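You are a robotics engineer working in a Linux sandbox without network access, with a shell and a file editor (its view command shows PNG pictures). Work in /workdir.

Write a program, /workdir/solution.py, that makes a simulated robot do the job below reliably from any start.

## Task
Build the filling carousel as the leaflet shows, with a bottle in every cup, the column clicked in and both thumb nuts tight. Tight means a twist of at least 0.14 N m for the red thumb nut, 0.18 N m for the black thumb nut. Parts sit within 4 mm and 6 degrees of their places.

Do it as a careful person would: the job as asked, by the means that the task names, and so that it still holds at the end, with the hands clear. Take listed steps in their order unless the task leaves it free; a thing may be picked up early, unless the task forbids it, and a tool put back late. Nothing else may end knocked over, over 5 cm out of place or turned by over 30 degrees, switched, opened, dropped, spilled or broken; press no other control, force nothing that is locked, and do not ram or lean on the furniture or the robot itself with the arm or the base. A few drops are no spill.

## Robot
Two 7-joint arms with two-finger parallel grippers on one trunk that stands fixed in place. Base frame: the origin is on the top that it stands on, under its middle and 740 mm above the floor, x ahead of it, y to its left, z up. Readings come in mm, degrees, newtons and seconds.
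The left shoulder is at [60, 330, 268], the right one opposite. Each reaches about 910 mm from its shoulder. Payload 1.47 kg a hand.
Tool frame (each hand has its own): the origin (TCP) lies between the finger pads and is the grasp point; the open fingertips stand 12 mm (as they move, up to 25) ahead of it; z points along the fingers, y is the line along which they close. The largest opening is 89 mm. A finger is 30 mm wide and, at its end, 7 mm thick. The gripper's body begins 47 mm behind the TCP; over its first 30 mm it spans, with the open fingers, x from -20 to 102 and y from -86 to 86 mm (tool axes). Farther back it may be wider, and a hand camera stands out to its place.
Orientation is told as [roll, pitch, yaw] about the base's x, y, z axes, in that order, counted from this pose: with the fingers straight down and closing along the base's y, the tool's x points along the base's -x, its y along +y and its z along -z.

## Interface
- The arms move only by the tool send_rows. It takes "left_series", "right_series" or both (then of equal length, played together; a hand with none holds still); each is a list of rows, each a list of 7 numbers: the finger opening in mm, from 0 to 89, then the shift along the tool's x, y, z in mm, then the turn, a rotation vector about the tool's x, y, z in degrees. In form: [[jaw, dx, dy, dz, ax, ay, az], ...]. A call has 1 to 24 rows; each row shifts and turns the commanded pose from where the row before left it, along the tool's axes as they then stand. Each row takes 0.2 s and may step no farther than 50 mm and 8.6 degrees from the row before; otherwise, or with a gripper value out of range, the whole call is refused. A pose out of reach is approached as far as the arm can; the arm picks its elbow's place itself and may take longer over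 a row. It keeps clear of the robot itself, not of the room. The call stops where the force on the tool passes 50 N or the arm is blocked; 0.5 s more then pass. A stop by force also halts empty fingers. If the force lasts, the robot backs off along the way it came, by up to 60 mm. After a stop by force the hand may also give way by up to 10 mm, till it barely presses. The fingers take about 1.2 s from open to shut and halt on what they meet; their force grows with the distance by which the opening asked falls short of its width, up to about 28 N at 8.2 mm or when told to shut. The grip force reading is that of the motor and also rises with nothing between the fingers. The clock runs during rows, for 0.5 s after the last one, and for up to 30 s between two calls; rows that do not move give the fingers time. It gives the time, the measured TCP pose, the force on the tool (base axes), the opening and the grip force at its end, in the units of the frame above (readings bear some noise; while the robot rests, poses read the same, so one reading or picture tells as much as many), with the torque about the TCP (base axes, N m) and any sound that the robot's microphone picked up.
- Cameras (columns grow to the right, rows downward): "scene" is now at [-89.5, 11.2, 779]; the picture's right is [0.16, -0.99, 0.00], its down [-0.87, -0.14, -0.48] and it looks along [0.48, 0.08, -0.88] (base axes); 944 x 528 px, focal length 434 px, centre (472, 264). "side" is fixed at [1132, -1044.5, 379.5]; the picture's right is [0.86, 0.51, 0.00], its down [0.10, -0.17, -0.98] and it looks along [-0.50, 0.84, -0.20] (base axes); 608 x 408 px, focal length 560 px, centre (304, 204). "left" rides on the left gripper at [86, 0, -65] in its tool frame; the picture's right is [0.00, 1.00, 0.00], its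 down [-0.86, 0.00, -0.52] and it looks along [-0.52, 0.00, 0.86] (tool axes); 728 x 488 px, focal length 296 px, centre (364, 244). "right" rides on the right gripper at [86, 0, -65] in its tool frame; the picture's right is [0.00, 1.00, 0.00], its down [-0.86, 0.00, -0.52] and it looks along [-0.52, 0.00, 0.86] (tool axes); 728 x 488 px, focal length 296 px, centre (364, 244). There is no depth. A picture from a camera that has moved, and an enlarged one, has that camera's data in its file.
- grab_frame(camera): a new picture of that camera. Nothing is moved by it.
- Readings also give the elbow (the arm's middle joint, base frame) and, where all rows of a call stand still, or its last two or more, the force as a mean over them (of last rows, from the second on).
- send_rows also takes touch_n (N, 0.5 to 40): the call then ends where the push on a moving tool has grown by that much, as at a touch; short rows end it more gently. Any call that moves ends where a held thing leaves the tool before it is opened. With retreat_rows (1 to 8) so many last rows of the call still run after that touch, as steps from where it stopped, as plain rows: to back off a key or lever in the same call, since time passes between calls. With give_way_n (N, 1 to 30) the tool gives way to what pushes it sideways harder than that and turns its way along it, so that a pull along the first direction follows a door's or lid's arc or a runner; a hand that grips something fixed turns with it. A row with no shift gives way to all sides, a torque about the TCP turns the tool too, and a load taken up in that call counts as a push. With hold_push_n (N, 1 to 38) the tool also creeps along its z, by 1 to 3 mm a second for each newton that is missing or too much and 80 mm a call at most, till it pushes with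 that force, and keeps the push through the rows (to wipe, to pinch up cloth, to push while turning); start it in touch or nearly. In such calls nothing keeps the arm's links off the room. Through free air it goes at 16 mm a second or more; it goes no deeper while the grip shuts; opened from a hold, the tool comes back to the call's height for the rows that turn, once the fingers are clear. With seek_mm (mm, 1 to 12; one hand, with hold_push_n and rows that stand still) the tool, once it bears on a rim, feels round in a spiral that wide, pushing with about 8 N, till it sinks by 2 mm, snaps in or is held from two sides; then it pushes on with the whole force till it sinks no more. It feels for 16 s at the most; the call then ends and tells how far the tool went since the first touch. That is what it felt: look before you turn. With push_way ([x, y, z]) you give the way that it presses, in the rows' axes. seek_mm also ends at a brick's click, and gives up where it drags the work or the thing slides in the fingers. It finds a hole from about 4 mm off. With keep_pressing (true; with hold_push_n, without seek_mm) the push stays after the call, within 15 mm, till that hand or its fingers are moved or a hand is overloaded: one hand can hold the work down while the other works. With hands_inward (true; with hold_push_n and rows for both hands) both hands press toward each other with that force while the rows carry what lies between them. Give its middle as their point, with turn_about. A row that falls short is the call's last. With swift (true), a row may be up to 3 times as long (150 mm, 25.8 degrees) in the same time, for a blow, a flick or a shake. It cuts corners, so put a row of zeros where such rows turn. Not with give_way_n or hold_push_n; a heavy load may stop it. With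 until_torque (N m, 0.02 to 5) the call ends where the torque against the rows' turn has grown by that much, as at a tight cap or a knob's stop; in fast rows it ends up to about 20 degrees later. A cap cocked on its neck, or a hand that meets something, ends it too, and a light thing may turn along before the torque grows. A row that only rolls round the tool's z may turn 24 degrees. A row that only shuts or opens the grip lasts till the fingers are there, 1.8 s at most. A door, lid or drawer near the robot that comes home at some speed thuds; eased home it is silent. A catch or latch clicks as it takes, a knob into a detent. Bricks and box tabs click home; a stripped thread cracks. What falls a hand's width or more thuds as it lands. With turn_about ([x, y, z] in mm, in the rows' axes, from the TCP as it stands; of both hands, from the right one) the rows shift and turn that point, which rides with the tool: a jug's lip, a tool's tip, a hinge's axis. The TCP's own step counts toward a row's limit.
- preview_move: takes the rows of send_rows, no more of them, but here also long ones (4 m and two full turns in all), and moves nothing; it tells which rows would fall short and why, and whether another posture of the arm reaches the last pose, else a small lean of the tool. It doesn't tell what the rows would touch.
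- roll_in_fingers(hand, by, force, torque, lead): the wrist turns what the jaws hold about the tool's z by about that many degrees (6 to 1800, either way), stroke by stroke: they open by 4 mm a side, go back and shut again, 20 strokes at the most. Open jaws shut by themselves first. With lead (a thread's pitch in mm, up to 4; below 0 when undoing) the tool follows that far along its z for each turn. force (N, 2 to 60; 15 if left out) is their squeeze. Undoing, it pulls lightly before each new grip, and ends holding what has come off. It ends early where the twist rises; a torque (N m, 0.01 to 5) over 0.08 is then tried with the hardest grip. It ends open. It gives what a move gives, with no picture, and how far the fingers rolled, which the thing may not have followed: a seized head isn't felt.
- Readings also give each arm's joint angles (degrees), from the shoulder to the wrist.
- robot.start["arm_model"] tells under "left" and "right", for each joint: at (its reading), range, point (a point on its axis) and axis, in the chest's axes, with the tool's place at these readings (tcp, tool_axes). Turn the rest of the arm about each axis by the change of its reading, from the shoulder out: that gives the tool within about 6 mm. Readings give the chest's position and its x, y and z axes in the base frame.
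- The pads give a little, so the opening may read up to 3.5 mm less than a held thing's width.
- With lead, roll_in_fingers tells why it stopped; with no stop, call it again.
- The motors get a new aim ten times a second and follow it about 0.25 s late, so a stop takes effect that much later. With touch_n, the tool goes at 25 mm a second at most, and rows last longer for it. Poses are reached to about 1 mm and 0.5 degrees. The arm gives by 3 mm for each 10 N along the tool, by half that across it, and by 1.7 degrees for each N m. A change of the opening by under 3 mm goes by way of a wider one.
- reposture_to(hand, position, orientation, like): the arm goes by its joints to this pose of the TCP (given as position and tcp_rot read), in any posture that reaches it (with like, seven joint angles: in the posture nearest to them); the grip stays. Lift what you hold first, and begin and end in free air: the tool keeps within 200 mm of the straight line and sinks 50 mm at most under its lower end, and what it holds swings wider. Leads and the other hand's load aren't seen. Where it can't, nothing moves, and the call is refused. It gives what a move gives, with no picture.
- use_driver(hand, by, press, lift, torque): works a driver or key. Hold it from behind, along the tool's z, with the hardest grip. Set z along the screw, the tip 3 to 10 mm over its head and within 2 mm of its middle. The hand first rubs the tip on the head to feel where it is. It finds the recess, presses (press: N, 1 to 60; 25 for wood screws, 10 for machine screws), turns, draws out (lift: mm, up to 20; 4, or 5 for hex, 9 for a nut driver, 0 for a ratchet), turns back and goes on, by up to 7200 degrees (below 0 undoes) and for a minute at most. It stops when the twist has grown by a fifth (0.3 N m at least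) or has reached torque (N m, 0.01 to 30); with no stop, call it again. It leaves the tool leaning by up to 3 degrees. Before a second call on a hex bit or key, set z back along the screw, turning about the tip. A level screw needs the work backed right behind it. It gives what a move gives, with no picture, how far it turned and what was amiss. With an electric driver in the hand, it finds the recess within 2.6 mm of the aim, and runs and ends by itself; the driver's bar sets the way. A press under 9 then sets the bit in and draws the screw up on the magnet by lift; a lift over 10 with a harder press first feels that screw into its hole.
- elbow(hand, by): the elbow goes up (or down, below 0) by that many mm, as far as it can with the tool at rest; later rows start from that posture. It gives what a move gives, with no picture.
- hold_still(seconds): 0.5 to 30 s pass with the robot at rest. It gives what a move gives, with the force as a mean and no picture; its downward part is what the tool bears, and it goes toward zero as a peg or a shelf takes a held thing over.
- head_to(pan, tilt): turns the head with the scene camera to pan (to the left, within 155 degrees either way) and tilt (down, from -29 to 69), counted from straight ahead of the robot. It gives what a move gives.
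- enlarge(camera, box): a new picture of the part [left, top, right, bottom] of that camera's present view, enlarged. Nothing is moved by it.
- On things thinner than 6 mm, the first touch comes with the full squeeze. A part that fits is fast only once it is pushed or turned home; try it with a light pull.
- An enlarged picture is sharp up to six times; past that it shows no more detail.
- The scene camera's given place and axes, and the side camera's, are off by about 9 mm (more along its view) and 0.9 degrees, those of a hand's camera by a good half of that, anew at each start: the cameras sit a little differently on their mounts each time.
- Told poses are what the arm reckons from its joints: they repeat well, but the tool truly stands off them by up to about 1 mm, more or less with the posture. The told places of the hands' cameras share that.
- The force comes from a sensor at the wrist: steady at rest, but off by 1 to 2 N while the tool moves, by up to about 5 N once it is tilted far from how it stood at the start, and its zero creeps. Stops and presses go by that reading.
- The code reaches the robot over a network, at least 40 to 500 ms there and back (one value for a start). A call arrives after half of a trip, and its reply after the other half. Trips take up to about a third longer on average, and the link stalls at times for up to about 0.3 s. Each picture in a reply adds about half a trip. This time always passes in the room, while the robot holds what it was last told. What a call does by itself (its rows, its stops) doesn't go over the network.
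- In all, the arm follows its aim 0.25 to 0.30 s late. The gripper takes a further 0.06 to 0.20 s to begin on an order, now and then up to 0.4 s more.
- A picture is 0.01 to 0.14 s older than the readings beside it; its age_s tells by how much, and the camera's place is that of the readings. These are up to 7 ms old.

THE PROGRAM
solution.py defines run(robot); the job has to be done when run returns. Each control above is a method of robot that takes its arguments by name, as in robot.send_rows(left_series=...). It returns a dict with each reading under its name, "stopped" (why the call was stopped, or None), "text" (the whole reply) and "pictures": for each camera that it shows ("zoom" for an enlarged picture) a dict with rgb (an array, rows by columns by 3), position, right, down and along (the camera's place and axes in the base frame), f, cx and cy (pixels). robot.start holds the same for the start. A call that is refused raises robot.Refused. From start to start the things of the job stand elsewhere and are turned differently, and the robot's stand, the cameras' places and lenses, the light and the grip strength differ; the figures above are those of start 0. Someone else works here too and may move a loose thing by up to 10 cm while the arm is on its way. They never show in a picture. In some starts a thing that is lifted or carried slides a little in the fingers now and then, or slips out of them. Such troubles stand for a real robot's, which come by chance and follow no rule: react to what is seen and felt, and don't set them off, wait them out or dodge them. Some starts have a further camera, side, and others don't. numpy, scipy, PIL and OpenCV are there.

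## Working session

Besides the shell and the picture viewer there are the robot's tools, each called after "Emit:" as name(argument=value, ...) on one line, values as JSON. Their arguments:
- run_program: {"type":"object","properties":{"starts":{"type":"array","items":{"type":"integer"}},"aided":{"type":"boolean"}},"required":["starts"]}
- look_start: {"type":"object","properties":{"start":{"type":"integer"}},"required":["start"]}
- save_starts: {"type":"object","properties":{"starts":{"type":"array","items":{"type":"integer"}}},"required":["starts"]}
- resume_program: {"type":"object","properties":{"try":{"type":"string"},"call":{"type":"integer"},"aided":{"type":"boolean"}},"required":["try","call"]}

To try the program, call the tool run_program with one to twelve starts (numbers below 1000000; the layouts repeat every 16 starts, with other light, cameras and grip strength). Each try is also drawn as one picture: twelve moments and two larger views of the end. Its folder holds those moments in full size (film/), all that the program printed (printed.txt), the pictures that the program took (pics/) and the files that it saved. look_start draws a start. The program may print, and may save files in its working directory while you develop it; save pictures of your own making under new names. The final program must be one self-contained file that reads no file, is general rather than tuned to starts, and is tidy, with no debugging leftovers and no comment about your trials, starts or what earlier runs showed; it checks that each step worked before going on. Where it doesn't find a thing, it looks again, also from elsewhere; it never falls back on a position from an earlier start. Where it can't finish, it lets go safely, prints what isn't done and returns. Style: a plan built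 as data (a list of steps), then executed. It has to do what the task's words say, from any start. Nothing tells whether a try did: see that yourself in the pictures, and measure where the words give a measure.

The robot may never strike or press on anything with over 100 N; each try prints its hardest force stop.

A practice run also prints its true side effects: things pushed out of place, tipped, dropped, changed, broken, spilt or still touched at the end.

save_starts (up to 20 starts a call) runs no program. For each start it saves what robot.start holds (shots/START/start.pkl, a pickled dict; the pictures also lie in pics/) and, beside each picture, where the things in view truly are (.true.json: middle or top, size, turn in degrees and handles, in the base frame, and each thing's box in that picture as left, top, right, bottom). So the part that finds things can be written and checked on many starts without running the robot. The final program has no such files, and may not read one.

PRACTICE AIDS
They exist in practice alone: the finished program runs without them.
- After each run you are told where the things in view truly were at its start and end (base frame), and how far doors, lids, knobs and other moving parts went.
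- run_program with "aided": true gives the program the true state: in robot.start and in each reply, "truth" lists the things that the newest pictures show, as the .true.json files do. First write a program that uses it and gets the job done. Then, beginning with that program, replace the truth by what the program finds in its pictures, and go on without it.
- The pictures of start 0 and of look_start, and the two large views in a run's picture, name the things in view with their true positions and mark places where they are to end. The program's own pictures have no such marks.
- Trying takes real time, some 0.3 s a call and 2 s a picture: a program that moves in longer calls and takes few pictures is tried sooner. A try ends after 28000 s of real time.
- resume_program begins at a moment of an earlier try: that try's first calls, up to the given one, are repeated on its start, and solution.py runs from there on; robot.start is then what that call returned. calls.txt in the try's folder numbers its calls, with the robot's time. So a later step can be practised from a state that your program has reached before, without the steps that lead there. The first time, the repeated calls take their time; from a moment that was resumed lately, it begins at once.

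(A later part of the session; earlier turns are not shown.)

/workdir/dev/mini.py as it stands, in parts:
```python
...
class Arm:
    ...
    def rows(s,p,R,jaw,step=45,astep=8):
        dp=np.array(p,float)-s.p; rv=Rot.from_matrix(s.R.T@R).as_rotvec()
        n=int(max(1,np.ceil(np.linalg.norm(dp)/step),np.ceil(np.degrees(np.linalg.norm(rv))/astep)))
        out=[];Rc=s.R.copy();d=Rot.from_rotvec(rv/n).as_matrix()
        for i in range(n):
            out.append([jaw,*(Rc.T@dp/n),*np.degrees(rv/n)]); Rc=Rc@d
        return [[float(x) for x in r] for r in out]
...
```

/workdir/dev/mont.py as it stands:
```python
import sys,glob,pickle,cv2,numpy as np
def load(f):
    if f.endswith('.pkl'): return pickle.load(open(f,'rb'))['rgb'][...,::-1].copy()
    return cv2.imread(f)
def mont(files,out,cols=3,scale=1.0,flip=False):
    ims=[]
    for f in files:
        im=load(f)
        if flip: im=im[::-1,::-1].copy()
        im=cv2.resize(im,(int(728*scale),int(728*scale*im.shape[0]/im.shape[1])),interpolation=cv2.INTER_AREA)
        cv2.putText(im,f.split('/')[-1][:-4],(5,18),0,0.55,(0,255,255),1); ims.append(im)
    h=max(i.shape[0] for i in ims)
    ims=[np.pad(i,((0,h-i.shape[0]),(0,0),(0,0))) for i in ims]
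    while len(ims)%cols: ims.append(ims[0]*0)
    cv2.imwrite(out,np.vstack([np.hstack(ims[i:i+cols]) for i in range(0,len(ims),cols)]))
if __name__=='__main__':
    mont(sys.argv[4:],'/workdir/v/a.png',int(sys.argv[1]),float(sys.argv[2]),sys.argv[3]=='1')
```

View /workdir/v/b.png

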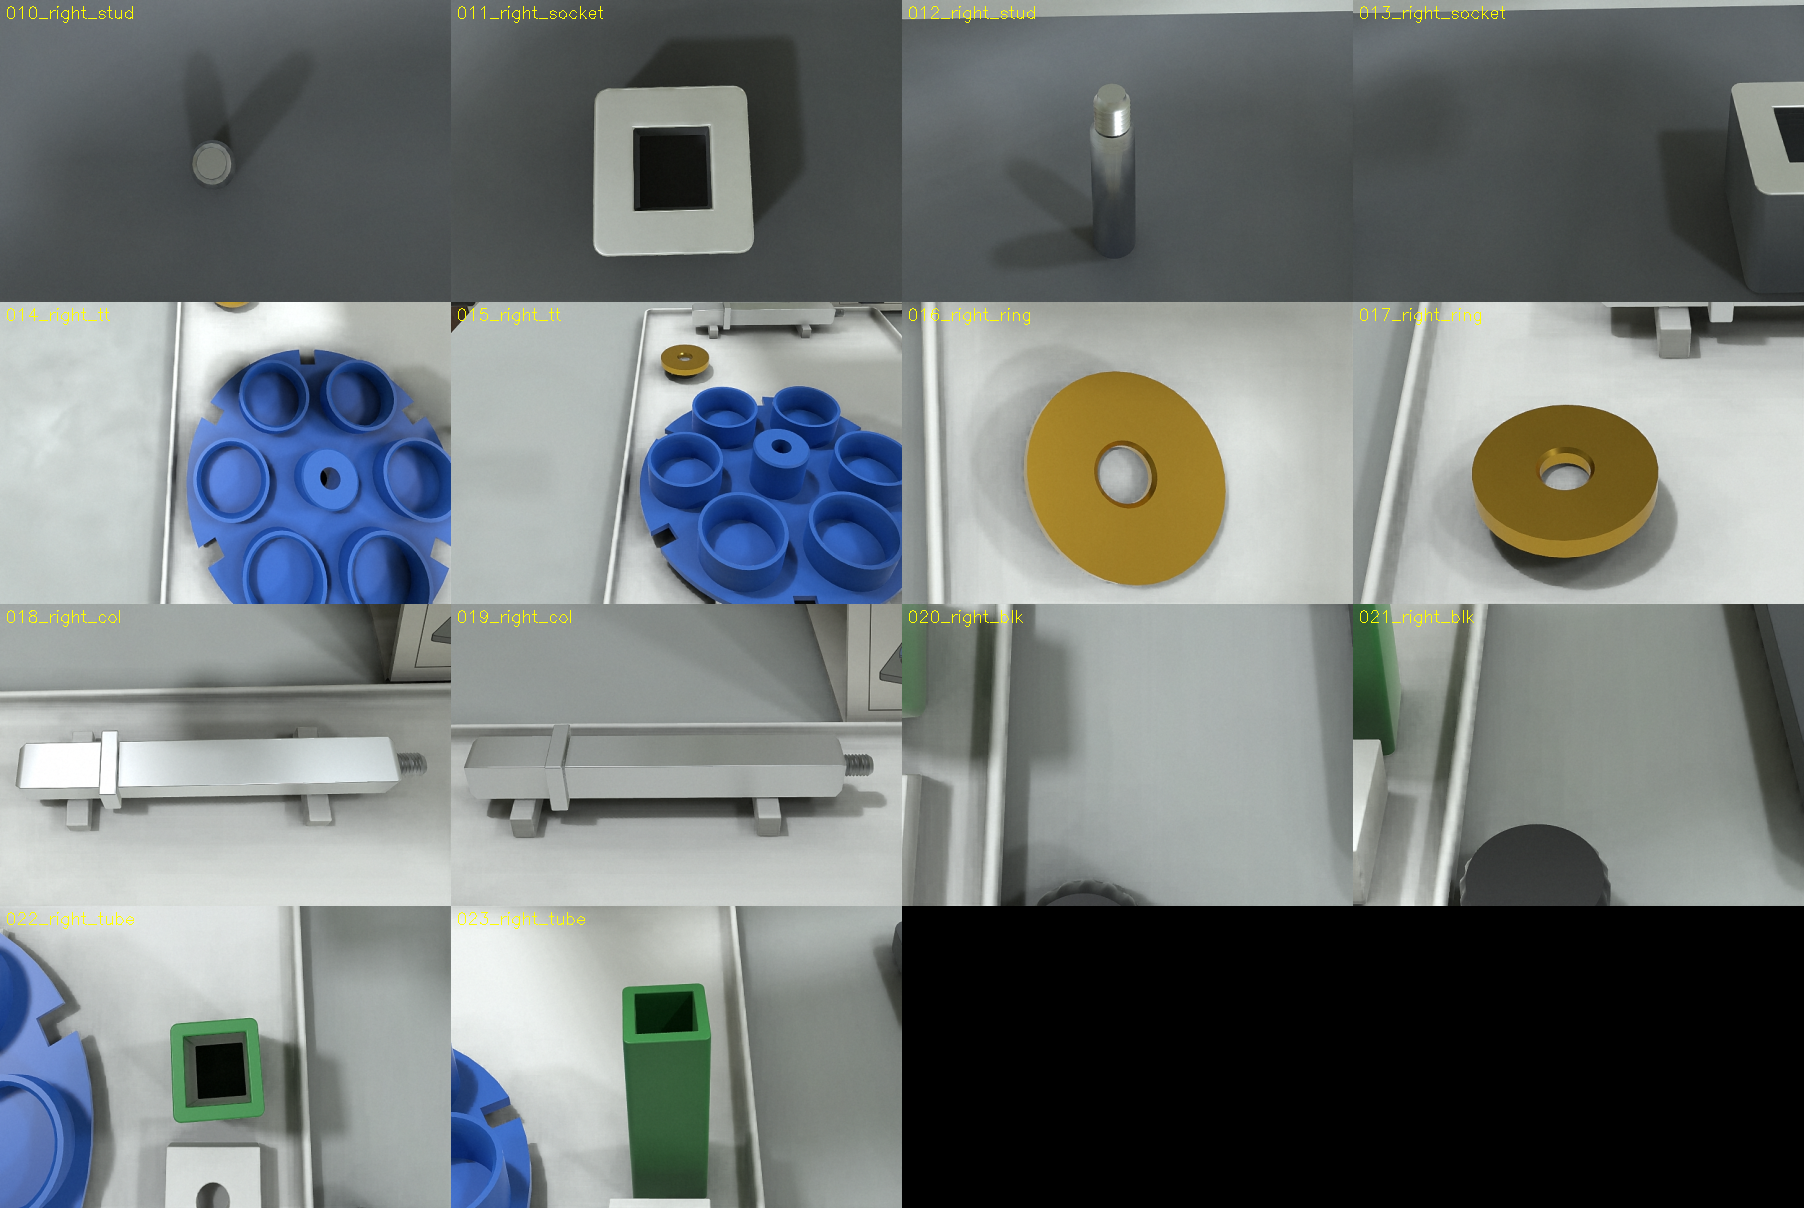

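View /workdir/v/a.png

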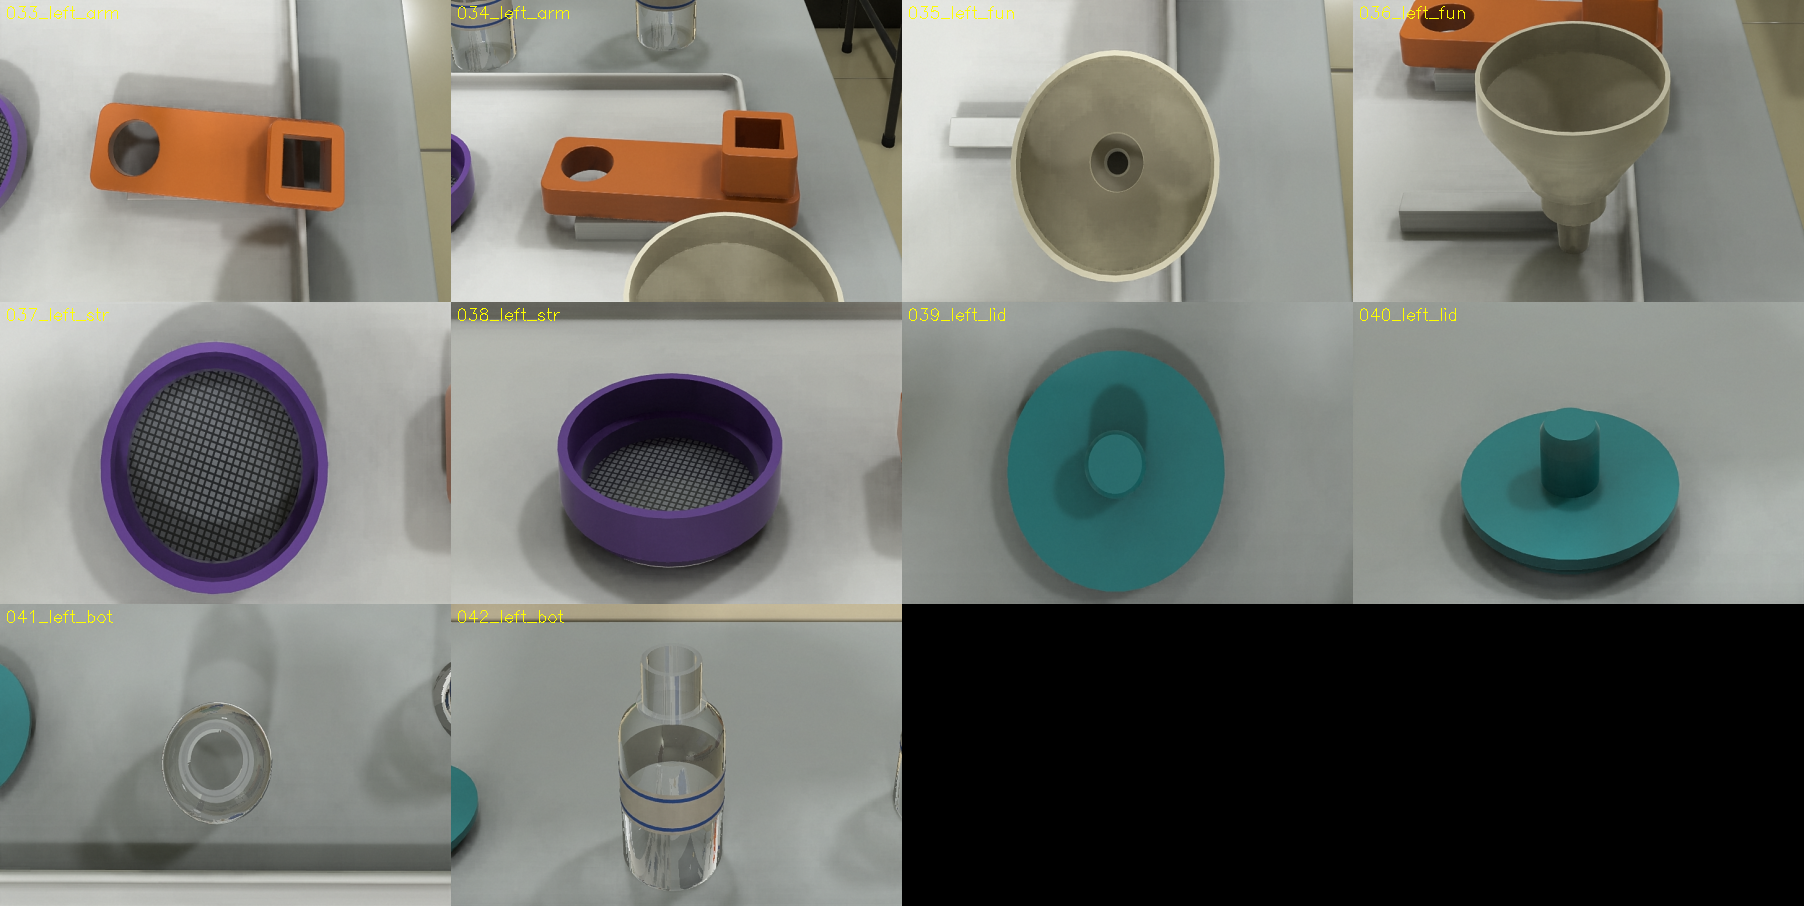

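```bash
cd /workdir; cat > dev/ba.py <<'EOF'
import sys,glob,pickle,cv2,numpy as np
from scipy.spatial.transform import Rotation as Rot
from scipy.optimize import least_squares
def cam(p): return np.array([p['right'],p['down'],p['along']]).T, np.array(p['position'],float)
def matches(P):
    sift=cv2.SIFT_create(3000,contrastThreshold=0.02); K=[]
    for p in P:
        g=cv2.cvtColor(p['rgb'],cv2.COLOR_RGB2GRAY); m=np.ones(g.shape,np.uint8); m[285:,:270]=0; m[285:,460:]=0; m[440:]=0
        K.append(sift.detectAndCompute(g,m))
    M=[]
    for i in range(len(P)):
        for j in range(i):
            for a,b in cv2.BFMatcher().knnMatch(K[i][1],K[j][1],k=2):
                if a.distance<0.7*b.distance: M.append((i,j,*K[i][0][a.queryIdx].pt,*K[j][0][a.trainIdx].pt))
    return np.array(M)
def resid(x,P,M,full=False):
    dR=Rot.from_rotvec(np.radians(x[3:6])).as_matrix()
    Rs=np.array([cam(p)[0] for p in P]); C=np.array([cam(p)[1] for p in P])+Rs@x[:3]; Rs=Rs@dR
    if len(x)>7: C=C+x[7:].reshape(-1,3)
    f=P[0]['f']; i=M[:,0].astype(int); j=M[:,1].astype(int)
    def ray(k,u):
        d=np.c_[(u+0.25-[364,244]+x[6]*0)/f,np.ones(len(u))]; d=np.einsum('nij,nj->ni',Rs[k],d); return d/np.linalg.norm(d,axis=1)[:,None]
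    a=ray(i,M[:,2:4]); b=ray(j,M[:,4:6]); n=np.cross(a,b); nn=np.linalg.norm(n,axis=1); w=C[j]-C[i]
    s=np.einsum('ni,ni->n',np.cross(w,b),n)/nn**2; t=np.einsum('ni,ni->n',np.cross(w,a),n)/nn**2
    e=np.einsum('ni,ni->n',w,n)/nn/np.hypot(s,t)*f
    if full: return e,C[i]+a*s[:,None],s
    return np.r_[e,x[:3]/10,x[3:7]/1,x[7:]*0.5]
if __name__=='__main__':
  for h in ('right','left'):
    P=[pickle.load(open(f,'rb')) for f in sorted(glob.glob(sys.argv[1]+f'/*_{h}_cal.pkl'))]
    M=matches(P); e,X,s=resid(np.zeros(7),P,M,True); ok=(abs(e)<15)&(s>100)&(X[:,2]>-15)&(X[:,2]<300); M=M[ok]
    x=np.zeros(7)
    for sc in (3,1,0.4): x=least_squares(resid,x,args=(P,M),loss='cauchy',f_scale=sc).x
    e,X,s=resid(x,P,M,True); print(h,len(M),np.round(x,2),'med',np.median(abs(e)))
    x=np.r_[x,np.zeros(3*len(P))]; x=least_squares(resid,x,args=(P,M),loss='cauchy',f_scale=0.4).x
    e,X,s=resid(x,P,M,True); print(h,np.round(x[:6],2),'med',np.median(abs(e))); print(np.round(x[7:].reshape(-1,3),2).tolist())
    ok=abs(e)<0.5; L=X[ok&(X[:,2]>45)&(X[:,0]<280)&(abs(X[:,1]-50)<200)]
    A=np.c_[L[:,1:],np.ones(len(L))]; c=least_squares(lambda c:A@c-L[:,0],[0,0,200],loss='cauchy').x; print('leaflet x=',c,len(L),L.min(0),L.max(0))
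    print(np.histogram(X[ok,2],np.arange(-4,50,2))[0])
EOF
python3 dev/ba.py runs/005_start0; cd runs/005_start0;  python3 ../../dev/mont.py 2 1 1 001*.pkl 004*.pkl 027*.pkl 024*.pkl
```

```text
right 970 [-2.85  4.35  1.17 -0.16  0.45  0.17  0.  ] med 0.18248593404809726
right [-3.    4.19  1.05 -0.2   0.45  0.29] med 0.14260182598213694
[[0.01, -0.11, -0.14], [0.09, 0.33, 0.51], [-0.03, -0.06, 0.48], [-0.12, -0.03, -0.1], [-0.19, 0.2, -0.36], [-0.13, -0.06, -0.34], [0.17, -0.04, 0.01], [0.22, -0.1, -0.0], [-0.02, -0.09, 0.1]]
leaflet x= [ 2.41562196e-04 -5.63754210e-01  2.64476065e+02] 333 [ 154.44578384 -120.51418384   45.0183019 ] [253.57669772 215.07615624 189.7024513 ]
[  0   2   2   3   3   6   4   4  10 121  27  22  14   7   7  12  23  10
  20  29  24  11  10  19  32  17]
left 1457 [-2.55  3.32 -4.26 -0.47  0.33 -0.    0.  ] med 0.17134352474977968
left [-2.01  1.91 -2.09 -0.5   0.17  0.2 ] med 0.13955812704179027
[[-0.17, -0.29, -0.24], [0.2, 0.16, 0.34], [0.25, 0.26, 0.1], [-0.35, -0.39, 0.18], [0.07, 0.19, 0.03], [0.13, 0.28, 0.15], [0.14, -0.4, -0.15], [0.04, 0.21, -0.14], [-0.44, -0.13, -0.25]]
leaflet x= [ 9.11317377e-03 -5.74413536e-01  2.64110008e+02] 529 [ 153.77732087 -131.08922591   45.03065347] [241.69241147 234.99491188 190.45586684]
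[ 0  2  1  4  4  4  6  6 70 45 12 18 13 24 34 16 11 36 32 92 26 25 17 84
 63 25]
```

View /workdir/v/a.png

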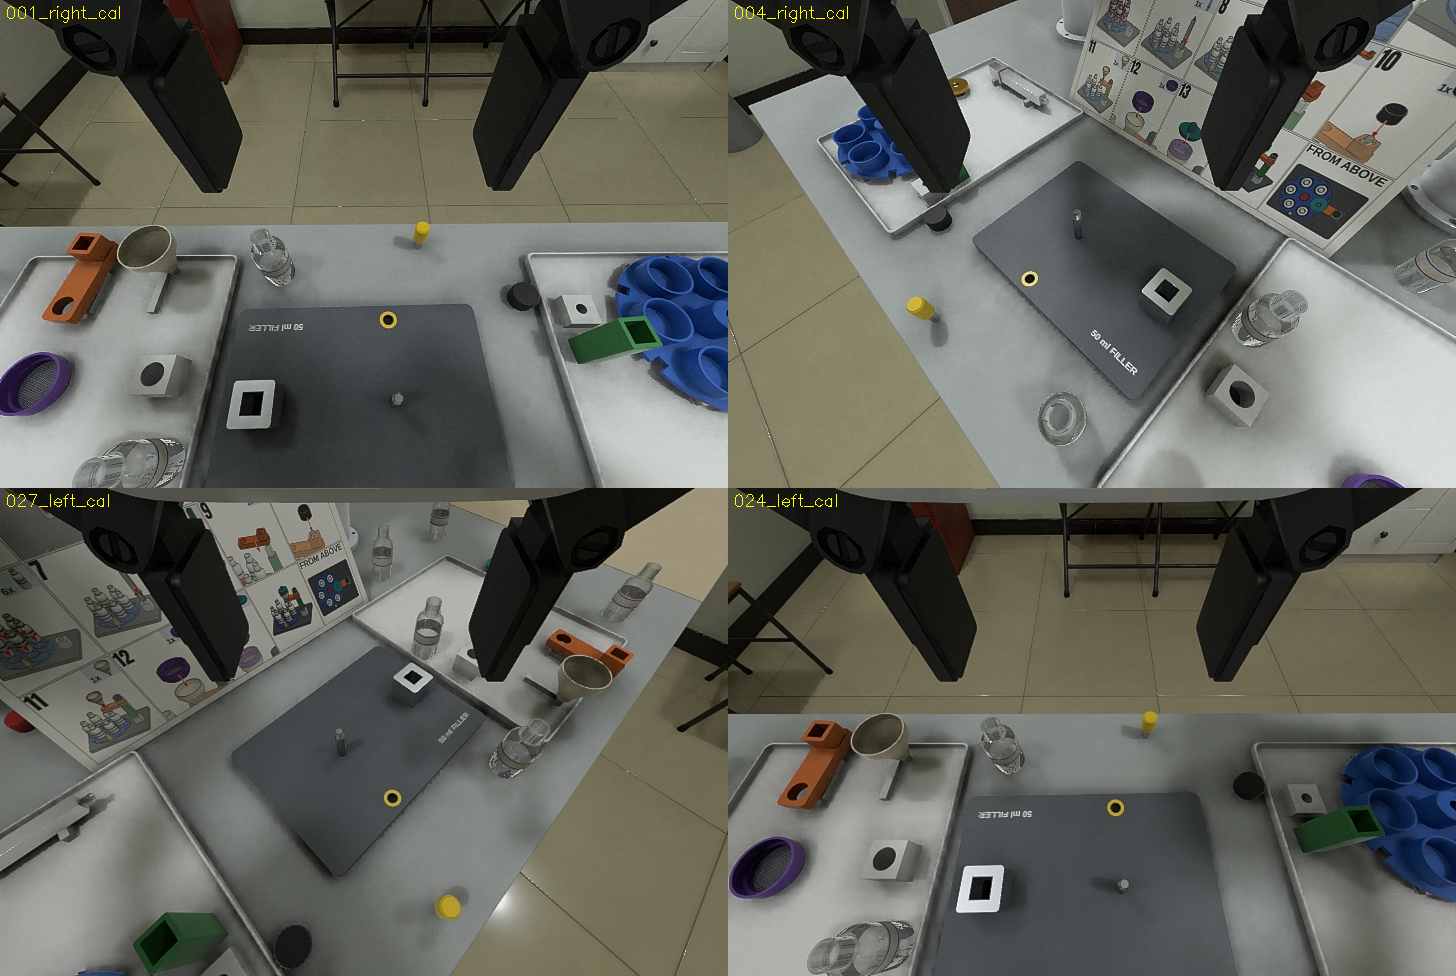

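```bash
mkdir -p /workdir/src; cd /workdir; cat > src/a_geometry.py <<'EOF'
import itertools
from dataclasses import dataclass, field

import cv2
import numpy as np
from scipy.spatial.transform import Rotation

X, Y, Z = np.eye(3)


# ---------------------------------------------------------------- poses (4 x 4, mm and degrees)

def pose(at=(0, 0, 0), axes=None):
    T = np.eye(4)
    T[:3, 3] = at
    if axes is not None:
        T[:3, :3] = axes
    return T


def shift(x=0.0, y=0.0, z=0.0):
    return pose((x, y, z))


def turn(axis, degrees):
    return pose(axes=cv2.Rodrigues(np.radians(degrees) * np.asarray(axis, float))[0])


def inverse(T):
    return pose(-T[:3, :3].T @ T[:3, 3], T[:3, :3].T)


def apply(T, points):
    return np.asarray(points, float) @ T[:3, :3].T + T[:3, 3]


def unit(v):
    return v / np.maximum(np.linalg.norm(v, axis=-1, keepdims=True), 1e-9)


def rotation_vector(axes):
    return Rotation.from_matrix(axes).as_rotvec(degrees=True)


def nudge(T, step):
    """T moved by a shift and a rotation vector, both along its own axes."""
    return T @ pose(step[:3], turn(step[3:6], 1)[:3, :3])


def difference(A, B):
    """The step with which nudge takes A to B."""
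    D = inverse(A) @ B
    return np.r_[D[:3, 3], rotation_vector(D[:3, :3])]


def gap(A, B):
    return float(np.linalg.norm(A[:3, 3] - B[:3, 3]))


def angle(u, v):
    return float(np.degrees(np.arccos(np.clip(unit(u) @ unit(v), -1, 1))))


def heading(T):
    return float(np.degrees(np.arctan2(T[1, 0], T[0, 0])))


def wrap(degrees, period=360.0):
    return (degrees + period / 2) % period - period / 2


def stood_up(T, up=Z):
    """T turned about its origin by the least angle that sets its z along up."""
    axis = np.cross(T[:3, 2], up)
    return pose(T[:3, 3], turn(unit(axis), angle(T[:3, 2], up))[:3, :3] @ T[:3, :3])


def between(A, B, share):
    step = difference(A, B)
    return nudge(A, step * share)


# ---------------------------------------------------------------- shapes

AXIS = -500.0
CELL = 0.2


class Solid:
    """A profile of (radius, height) corners, anticlockwise, swept round a point or a rectangle."""

    def __init__(self, profile, frame=None, half=(0, 0), cut=False, drawn=True):
        self.profile = np.array(profile, float)
        self.frame = np.eye(4) if frame is None else frame
        self.back = inverse(self.frame)
        self.half = np.array(half, float)
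        self.cut, self.drawn = cut, drawn
        real = self.profile[self.profile[:, 0] > AXIS]
        self.low = np.array([real[:, 0].min() - 12, self.profile[:, 1].min() - 3])
        self.high = self.profile.max(0) + 3
        inside = np.zeros(np.ceil((self.high - self.low) / CELL).astype(int)[::-1] + 1, np.uint8)
        cv2.fillPoly(inside, [np.round((self.profile - self.low) / CELL * 8).astype(np.int32)], 1, shift=3)
        self.table = CELL * (cv2.distanceTransform(1 - inside, cv2.DIST_L2, 5)
                             - np.maximum(cv2.distanceTransform(inside, cv2.DIST_L2, 5) - 1, 0))

    def corners(self):
        reach = self.half + self.high[0] - 3
        heights = self.profile[:, 1].min(), self.profile[:, 1].max()
        return apply(self.frame, list(itertools.product((-reach[0], reach[0]), (-reach[1], reach[1]), heights)))

    def distance(self, points):
        p = apply(self.back, points)
        a, b = np.abs(p[:, 0]) - self.half[0], np.abs(p[:, 1]) - self.half[1]
        r = np.hypot(np.maximum(a, 0), np.maximum(b, 0)) + np.minimum(np.maximum(a, b), 0)
        z = np.clip(p[:, 2], self.low[1], self.high[1])
        i = ((np.clip(r, self.low[0], self.high[0]) - self.low[0]) / CELL + 0.5).astype(int)
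        near = self.table[((z - self.low[1]) / CELL + 0.5).astype(int), i]
        return near + np.hypot(np.maximum(r - self.high[0], 0), p[:, 2] - z)

    def contour(self, r, z, step):
        """Points and tangents of the line that one corner of the profile sweeps."""
        half, r = self.half + min(r, 0), max(r, 0)
        points, tangents = [], []
        for k in range(4):
            out = turn(Z, 90 * k)[:3, 0]
            along = np.cross(Z, out)
            depth, length = half[k % 2], half[1 - k % 2]
            n = int(np.ceil(2 * length / step))
            s = ((np.arange(n) + 0.5) / max(n, 1) * 2 - 1) * length
            points.append(out * (depth + r) + s[:, None] * along)
            tangents.append(np.tile(along, (n, 1)))
            n = int(round(r * np.pi / 2 / step))
            a = (np.arange(n)[:, None] + 0.5) / max(n, 1) * np.pi / 2
            points.append(out * depth + along * length + r * (np.cos(a) * out + np.sin(a) * along))
            tangents.append(np.cos(a) * along - np.sin(a) * out)
        return apply(self.frame, np.vstack(points) + z * Z), np.vstack(tangents) @ self.frame[:3, :3].T

    def creases(self, step):
        sides = unit(np.roll(self.profile, -1, 0) - self.profile)
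        sharp = (np.sum(sides * np.roll(sides, 1, 0), 1) < 0.85) & (self.profile[:, 0] > AXIS)
        return [self.contour(r, z, step) for r, z in self.profile[sharp]]

    def outlines(self, eye, step):
        """Points and tangents of the lines where the swept walls turn away from the eye."""
        eye = apply(self.back, eye)
        quarters = [(1, 1), (1, -1), (-1, 1), (-1, -1)] if self.half.any() else [(0, 0)]
        lines = []
        for a, b in zip(self.profile, np.roll(self.profile, -1, 0)):
            length = np.hypot(*(b - a))
            if min(a[0], b[0]) < 0 or b[1] - a[1] < 1 or length < step:
                continue
            outward, upward = (b[1] - a[1]) / length, (a[0] - b[0]) / length
            n = int(length / step)
            r, z = (a + (b - a) * ((np.arange(n) + 0.5) / n)[:, None]).T
            for quarter in quarters:
                centre = self.half * quarter
                away = eye[:2] - centre
                cosine = (outward * a[0] + upward * (a[1] - eye[2])) / (outward * np.hypot(*away) + 1e-9)
                for side in (-1, 1) if abs(cosine) < 1 else ():
                    t = np.arctan2(away[1], away[0]) + side * np.arccos(cosine)
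                    out = np.array([np.cos(t), np.sin(t)])
                    if (out * quarter >= 0).all():
                        tangent = self.frame[:3, :3] @ np.r_[-upward * out, outward]
                        lines.append((apply(self.frame, np.c_[centre + r[:, None] * out, z]), np.tile(tangent, (n, 1))))
        return lines


def rod(outline, **how):
    """A solid without a bore, from its outline of (radius, height) corners going up."""
    return Solid([(AXIS, outline[0][1]), *outline, (AXIS, outline[-1][1])], **how)


def block(size, at, round_by=0.0, **how):
    """A box of this size; at is the frame of the middle of its bottom."""
    half = np.array(size[:2]) / 2 - round_by
    return rod([(round_by, 0), (round_by, size[2])], frame=at, half=half, **how)


class Shape:
    """Solids less cuts, and printed rings (x, y, radius, height), with z up as the part is built in."""

    def __init__(self, *solids, marks=(), step=1.5):
        self.solids, self.marks, self.step = solids, marks, step
        corners = np.vstack([s.corners() for s in solids if not s.cut])
        self.low, self.high = corners.min(0), corners.max(0)
        self.middle = (self.low + self.high) / 2
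        self.radius = float(np.linalg.norm(self.high - self.low) / 2)
        lines = [line for s in solids if s.drawn for line in s.creases(step)]
        lines += [rod([(r, 0), (r, 1)], frame=shift(x, y)).contour(r, z, min(step, 1.5)) for x, y, r, z in marks]
        self.lines = self.on_skin(lines)

    def distance(self, points):
        d = np.min([s.distance(points) for s in self.solids if not s.cut], axis=0)
        for s in self.solids:
            if s.cut:
                d = np.maximum(d, -s.distance(points))
        return d

    def on_skin(self, lines):
        if not lines:
            return np.zeros((0, 3)), np.zeros((0, 3))
        points, tangents = (np.vstack(part) for part in zip(*lines))
        keep = np.abs(self.distance(points)) < 0.45
        return points[keep], tangents[keep]

    def hides(self, points, eye, skin=-0.35, step=1.0):
        """Which points lie behind the shape for this eye."""
        way = unit(eye - points)
        with np.errstate(divide="ignore", invalid="ignore"):
            a, b = (self.low - 1 - points) / way, (self.high + 1 - points) / way
        enter = np.maximum(np.nanmax(np.minimum(a, b), 1), 0.6)
        leave = np.minimum(np.nanmin(np.maximum(a, b), 1), np.linalg.norm(eye - points, axis=1))
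        hidden = np.zeros(len(points), bool)
        crossing = np.flatnonzero(leave > enter)
        if len(crossing):
            n = int(np.clip((leave - enter)[crossing].max() / step, 3, 60))
            t = enter[crossing, None] + (leave - enter)[crossing, None] * np.linspace(0, 1, n) ** 1.3
            probes = points[crossing, None] + t[..., None] * way[crossing, None]
            hidden[crossing] = (self.distance(probes.reshape(-1, 3)).reshape(-1, n) < skin).any(1)
        return hidden

    def edges(self, eye):
        """The points and tangents of the edges that this eye sees."""
        outlines = [line for s in self.solids if s.drawn and not s.cut for line in s.outlines(eye, self.step)]
        points, tangents = (np.vstack(part) for part in zip(self.lines, self.on_skin(outlines)))
        keep = ~self.hides(points, eye)
        return points[keep], tangents[keep]
EOF
cat > dev/meas.py <<'EOF'
# offline measuring tool: parametric shapes fitted to calibrated pictures
import sys,glob,pickle
exec(open('/workdir/src/a_geometry.py').read())
from scipy.optimize import least_squares
class V:
    def __init__(s,f,mount=np.zeros(6)):
        p=pickle.load(open(f,'rb')) if isinstance(f,str) else f
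        s.name=f if isinstance(f,str) else ''; s.rgb=p['rgb']; s.f=p['f']; s.c=np.array([p['cx'],p['cy']])-0.5
        U,_,W=np.linalg.svd(np.array([p['right'],p['down'],p['along']]).T)
        s.told=pose(p['position'],U@W); s.set(mount)
        s.im=cv2.GaussianBlur(np.sqrt(s.rgb.astype(np.float32)+4)*16,(0,0),0.8)
    def set(s,m): s.T=nudge(s.told,np.array(m,float)); s.I=inverse(s.T); s.eye=s.T[:3,3]
    def proj(s,P):
        q=apply(s.I,P); return q[...,:2]/q[...,2:]*s.f+s.c
    def ray(s,u): return unit(np.r_[(np.array(u)-s.c)/s.f,1])@s.T[:3,:3].T
    def atz(s,u,z): d=s.ray(u); return s.eye+d*(z-s.eye[2])/d[2]
    def find(s,u,n,rng):
        t=np.arange(-rng-1,rng+1.01,0.5); g=u[:,None]+n[:,None]*t[None,:,None]
        tt=np.c_[-n[:,1],n[:,0]][:,None]
        pr=sum(cv2.remap(s.im,(g+k*tt).astype(np.float32),None,cv2.INTER_LINEAR,borderMode=cv2.BORDER_REPLICATE) for k in(-1,0,1))/3
        e=np.linalg.norm(pr[:,2:]-pr[:,:-2],axis=2); t=t[1:-1]
        pk=(e[:,1:-1]>=e[:,2:])&(e[:,1:-1]>e[:,:-2])
        sc=np.where(pk,np.sqrt(e[:,1:-1])*np.exp(-(t[1:-1]/rng)**2),0); k=sc.argmax(1)+1; i=np.arange(len(u))
        a,b,c=e[i,k-1],e[i,k],e[i,k+1]
        off=t[k]+0.25*np.clip((a-c)/np.minimum(a-2*b+c,-1e-6),-1,1)
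        ok=(sc.max(1)>0)&(b>2.5)&(u>3).all(1)&(u<np.array(s.rgb.shape[1::-1])-4).all(1)
        return off,ok,b
def draw(views,shape,T,out='/workdir/v/a.png',cols=2,crop=None,size=600):
    ims=[]
    for v in views:
        P,_=shape.edges(apply(inverse(T),v.eye)); u=v.proj(apply(T,P))
        lo,hi=u.min(0),u.max(0); m=(lo+hi)/2; h=(hi-lo).max()*0.58
        k=size/2/h; A=np.array([[k,0,size/2-k*m[0]],[0,k,size/2-k*m[1]]])
        im=cv2.warpAffine(v.rgb[...,::-1].copy(),A,(size,size),flags=cv2.INTER_CUBIC)
        for q in u*k+A[:,2]: cv2.circle(im,tuple(np.round(q*16).astype(int)),14,(0,0,255),-1,cv2.LINE_AA,4)
        ims.append(im[::-1,::-1])
    while len(ims)%cols: ims.append(ims[0]*0)
    im=np.vstack([np.hstack(ims[i:i+cols]) for i in range(0,len(ims),cols)])
    if out: cv2.imwrite(out,im)
    return im
def rect(v,z,c,half,k=6,T=np.eye(4),grid=10):
    """picture drawn onto the plane z of frame T, about c, with a grid"""
    xs=np.arange(-half[0]*k,half[0]*k)/k+c[0]; ys=-np.arange(-half[1]*k,half[1]*k)/k+c[1]
    G=np.stack([*np.meshgrid(xs,ys),np.full((len(ys),len(xs)),z)],-1)
    im=cv2.remap(v.rgb[...,::-1].copy(),v.proj(apply(T,G)).astype(np.float32),None,cv2.INTER_CUBIC)
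    if grid:
      for g in range(int(np.ceil(xs[0]/grid))*grid,int(xs[-1])+1,grid):
        x=int(round((g-xs[0])*k)); im[::6,x:x+1]=(0,0,255); cv2.putText(im,str(g),(x+1,10),0,0.35,(0,255,255),1)
      for g in range(int(np.ceil(ys[-1]/grid))*grid,int(ys[0])+1,grid):
        y=int(round((ys[0]-g)*k)); im[y:y+1,::6]=(0,0,255); cv2.putText(im,str(g),(0,y-1),0,0.35,(0,255,255),1)
    return im
def pfit(views,make,par,T,free,dof=(1,1,0,0,0,1),ranges=(3,1.5,0.8,0.6),mounts=None,verbose=True):
    """make(par)->Shape; free: names of fitted parameters; mounts: {hand: 6-vector} fitted too"""
    par=dict(par); dof=np.flatnonzero(dof)
    for rng in ranges:
      for it in range(2):
        S=make(par); Sd={n:make({**par,n:par[n]+0.3}) for n in free}; rows=[];res=[];wts=[]
        hands=sorted(mounts) if mounts else []
        for v in views:
            eye=apply(inverse(T),v.eye); P,Tn=S.edges(eye)
            u=v.proj(apply(T,P)); tg=unit(v.proj(apply(T,P+0.1*Tn))-u); n=np.c_[-tg[:,1],tg[:,0]]
            px=v.f/apply(v.I@T,S.middle)[2]
            off,ok,_=v.find(u,n,max(1.5,rng*px)); J=[]
            for d in dof: J.append(((v.proj(apply(nudge(T,np.eye(6)[d]*0.01),P))-u)*n).sum(1)/0.01)
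            from scipy.spatial import cKDTree
            for nm in free:
                P2,T2=Sd[nm].edges(eye); _,i=cKDTree(np.c_[P2,T2*3]).query(np.c_[P,Tn*3]); d=P2[i]-P; d-=T2[i]*(d*T2[i]).sum(1)[:,None]
                d[np.linalg.norm(d,axis=1)>0.55]=0
                J.append(((v.proj(apply(T,P+d))-u)*n).sum(1)/0.3)
            for h in hands:
                for d in range(6):
                    if h in v.name.split('/')[-1]:
                        v.set(mounts[h]+np.eye(6)[d]*0.01); J.append(((v.proj(apply(T,P))-u)*n).sum(1)/0.01); v.set(mounts[h])
                    else: J.append(np.zeros(len(u)))
            rows.append(np.array(J).T[ok]/px); res.append(off[ok]/px)
        J=np.vstack(rows); r=np.concatenate(res); x=np.zeros(J.shape[1])
        for k in range(6):
            w=1/(1+((r-J@x)/(rng*0.35))**2)**2; x=np.linalg.solve(J.T@(J*w[:,None])+0.02*np.eye(len(x)),J.T@(w*r))
        st=np.zeros(6); st[dof]=x[:len(dof)]; T=nudge(T,st)
        for i,nm in enumerate(free): par[nm]+=x[len(dof)+i]
        for i,h in enumerate(hands):
            mounts[h]=mounts[h]+x[len(dof)+len(free)+6*i:][:6]
            for v in views:
                if h in v.name.split('/')[-1]: v.set(mounts[h])
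    if verbose: print({k:round(float(par[k]),2) for k in free},'T',np.round(T[:3,3],2),round(heading(T),2),'tilt',round(angle(T[:3,2],Z),2),'med',round(float(np.median(abs(r))),3),len(r),{h:np.round(m,2).tolist() for h,m in (mounts or {}).items()})
    return par,T
EOF
cat > dev/m1.py <<'EOF'
exec(open('/workdir/dev/meas.py').read())
M=dict(right=np.array([-3,4.2,1.05,-.2,.45,.29]),left=np.array([-2.3,2.5,-3,-.5,.25,.1]))
vs=[V(f,M['left' if 'left' in f else 'right']) for f in sorted(glob.glob('/workdir/runs/005_start0/*.pkl'))]
T=shift(433,65)@turn(Z,91)
cv2.imwrite('/workdir/v/a.png',np.hstack([rect(vs[4],14,(0,0),(135,100),3,T,20),rect(vs[4],44,(0,0),(135,100),3,T,20)]))
def tri(l):
    A=sum(np.eye(3)-np.outer(v.ray(u),v.ray(u)) for v,u in l); b=sum((np.eye(3)-np.outer(v.ray(u),v.ray(u)))@v.eye for v,u in l); return np.linalg.solve(A,b)
fl=lambda x,y:(727-x,487-y)
for l in ([(vs[0],fl(388,320)),(vs[3],fl(1029-728,278)),(vs[26],fl(393,798-488))],[(vs[0],fl(251,404)),(vs[3],fl(1165-728,291)),(vs[26],fl(412,678-488))],[(vs[0],fl(398,399)),(vs[3],fl(1077-728,212)),(vs[26],fl(340,732-488))]):
    print(apply(inverse(T),tri(l)))
EOF
python3 dev/m1.py
```

```text
[-31.97732432 -73.64300519  14.87555606]
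[82.6383087  -0.37594172 41.92403234]
[-31.72656341  -0.592116    57.65531283]
```

View /workdir/v/a.png

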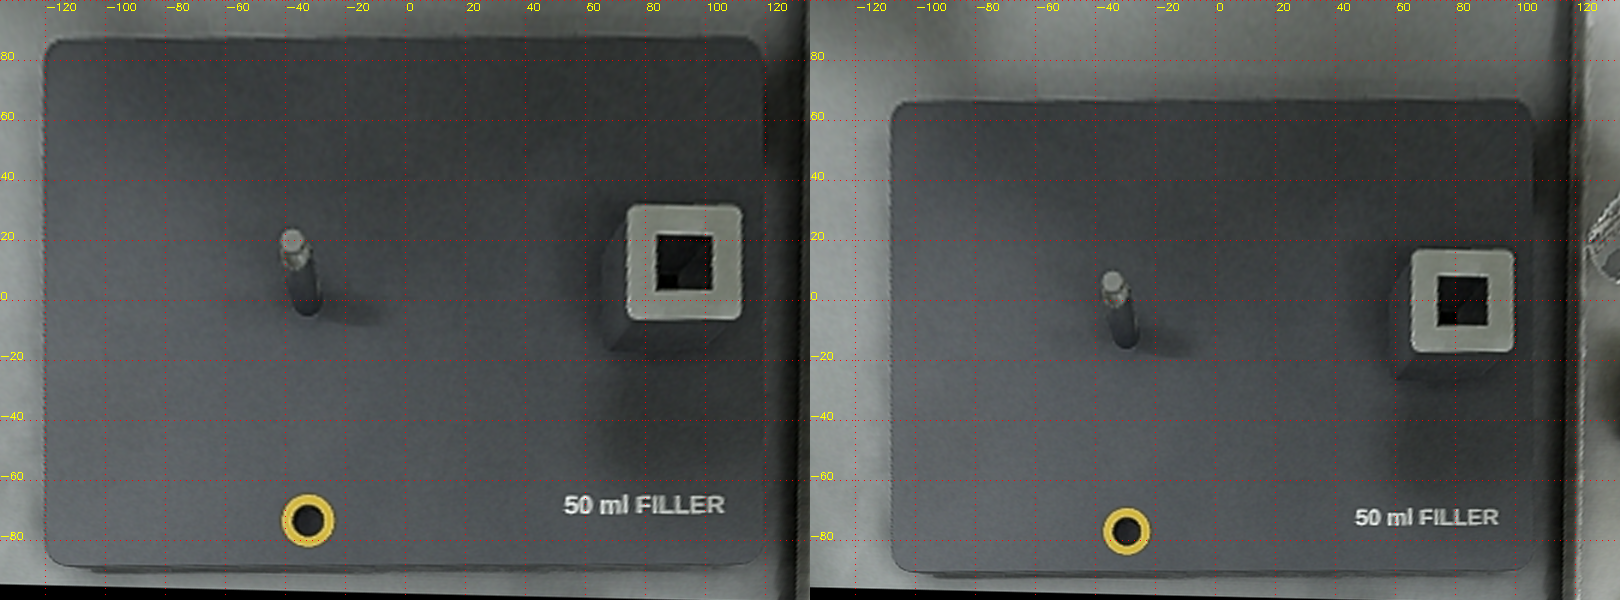

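```bash
cd /workdir; cat > dev/m1.py <<'EOF'
exec(open('/workdir/dev/meas.py').read())
M=dict(right=np.array([-3,4.2,1.05,-.2,.45,.29]),left=np.array([-2.3,2.5,-3,-.5,.25,.1]))
vs=[V(f,M['left' if 'left' in f else 'right']) for f in sorted(glob.glob('/workdir/runs/005_start0/*.pkl'))]
T=shift(433,65)@turn(Z,91)
def base(p):
    return Shape(rod([(p['cr'],p['z0']),(p['cr'],p['h'])],half=(120-p['cr'],88-p['cr'])),
      rod([(p['sr'],p['h']-2),(p['sr'],p['sz']),(p['tr'],p['sz']),(p['tr'],57.8),(p['tr']-1.2,59)],frame=shift(p['sx'],0)),
      block((p['w'],p['w'],p['kz']-10),shift(p['kx'],0,10),3),
      block((p['i'],p['i'],30),shift(p['kx'],0,p['kz']-25),0,cut=True),
      marks=[(p['sx'],p['hy'],p['r1'],p['h']),(p['sx'],p['hy'],p['r2'],p['h'])],step=2)
par=dict(cr=7,z0=3,h=15,sr=5,sz=49,tr=4,sx=-32,w=34,kz=42,kx=82,i=17,hy=-73,r1=5,r2=8.5)
use=[v for v in vs if 'cal' in v.name or 'stud' in v.name or 'socket' in v.name]
par,T=pfit(use,base,par,T,['h','sr','sz','tr','sx','w','kz','kx','i','hy','r1','r2','cr'],ranges=(2.5,1.5,1,0.8),mounts=M)
for v in use:
    _,T1=pfit([v],base,par,T,[],dof=(1,1,1,0,0,1),ranges=(1.2,0.8),verbose=False); print(v.name[-18:],np.round(difference(T,T1)[[0,1,2,5]],2))
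draw([vs[i] for i in (7,8,11,10,30,26)],base(par),T,cols=3)
EOF
time python3 dev/m1.py
```

```text
{'h': 14.52, 'sr': 4.8, 'sz': 51.34, 'tr': 3.84, 'sx': -32.04, 'w': 33.94, 'kz': 44.31, 'kx': 83.07, 'i': 15.15, 'hy': -73.09, 'r1': 5.04, 'r2': 8.62, 'cr': 8.38} T [433.35  64.74   0.  ] 91.05 tilt 0.0 med 0.274 12153 {'right': [-2.99, 4.47, 0.43, -0.19, 0.4, 0.38], 'left': [-2.95, 3.29, -4.22, -0.48, 0.42, 0.06]}
/001_right_cal.pkl [-0.03  0.02  0.1   0.03]
/002_right_cal.pkl [-0.51  0.05 -0.23 -0.  ]
/003_right_cal.pkl [-0.14 -0.03 -0.09  0.01]
/004_right_cal.pkl [-0.32  0.35 -0.39  0.02]
/005_right_cal.pkl [-0.4  -0.03 -0.02 -0.02]
/006_right_cal.pkl [-0.26 -0.24  0.47  0.03]
/007_right_cal.pkl [-0.2   0.01  0.47  0.01]
/008_right_cal.pkl [ 0.07  0.2  -0.29  0.02]
/009_right_cal.pkl [-0.04 -0.    0.    0.01]
010_right_stud.pkl [-0.22 -0.07  2.47  0.04]
1_right_socket.pkl [-0.47 -0.06  0.16  0.02]
012_right_stud.pkl [ 0.01 -2.68  1.39  0.01]
3_right_socket.pkl [-0.24 -0.35 -0.14  0.04]
0/024_left_cal.pkl [ 1.11 -0.04 -0.19 -0.07]
0/025_left_cal.pkl [ 1.35  0.63 -0.28 -0.07]
0/026_left_cal.pkl [ 1.    0.62 -0.39 -0.09]
0/027_left_cal.pkl [ 0.9   0.17 -0.02 -0.07]
0/028_left_cal.pkl [ 0.62  0.31 -0.37  0.01]
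0/029_left_cal.pkl [ 0.25 -0.01 -0.08 -0.04]
0/030_left_cal.pkl [ 0.56 -0.08 -0.33  0.02]
0/031_left_cal.pkl [ 0.4   0.1  -0.05  0.02]
0/032_left_cal.pkl [ 1.    0.02 -0.01  0.01]
real	0m22.167s
user	0m43.386s
sys	0m0.495s
```

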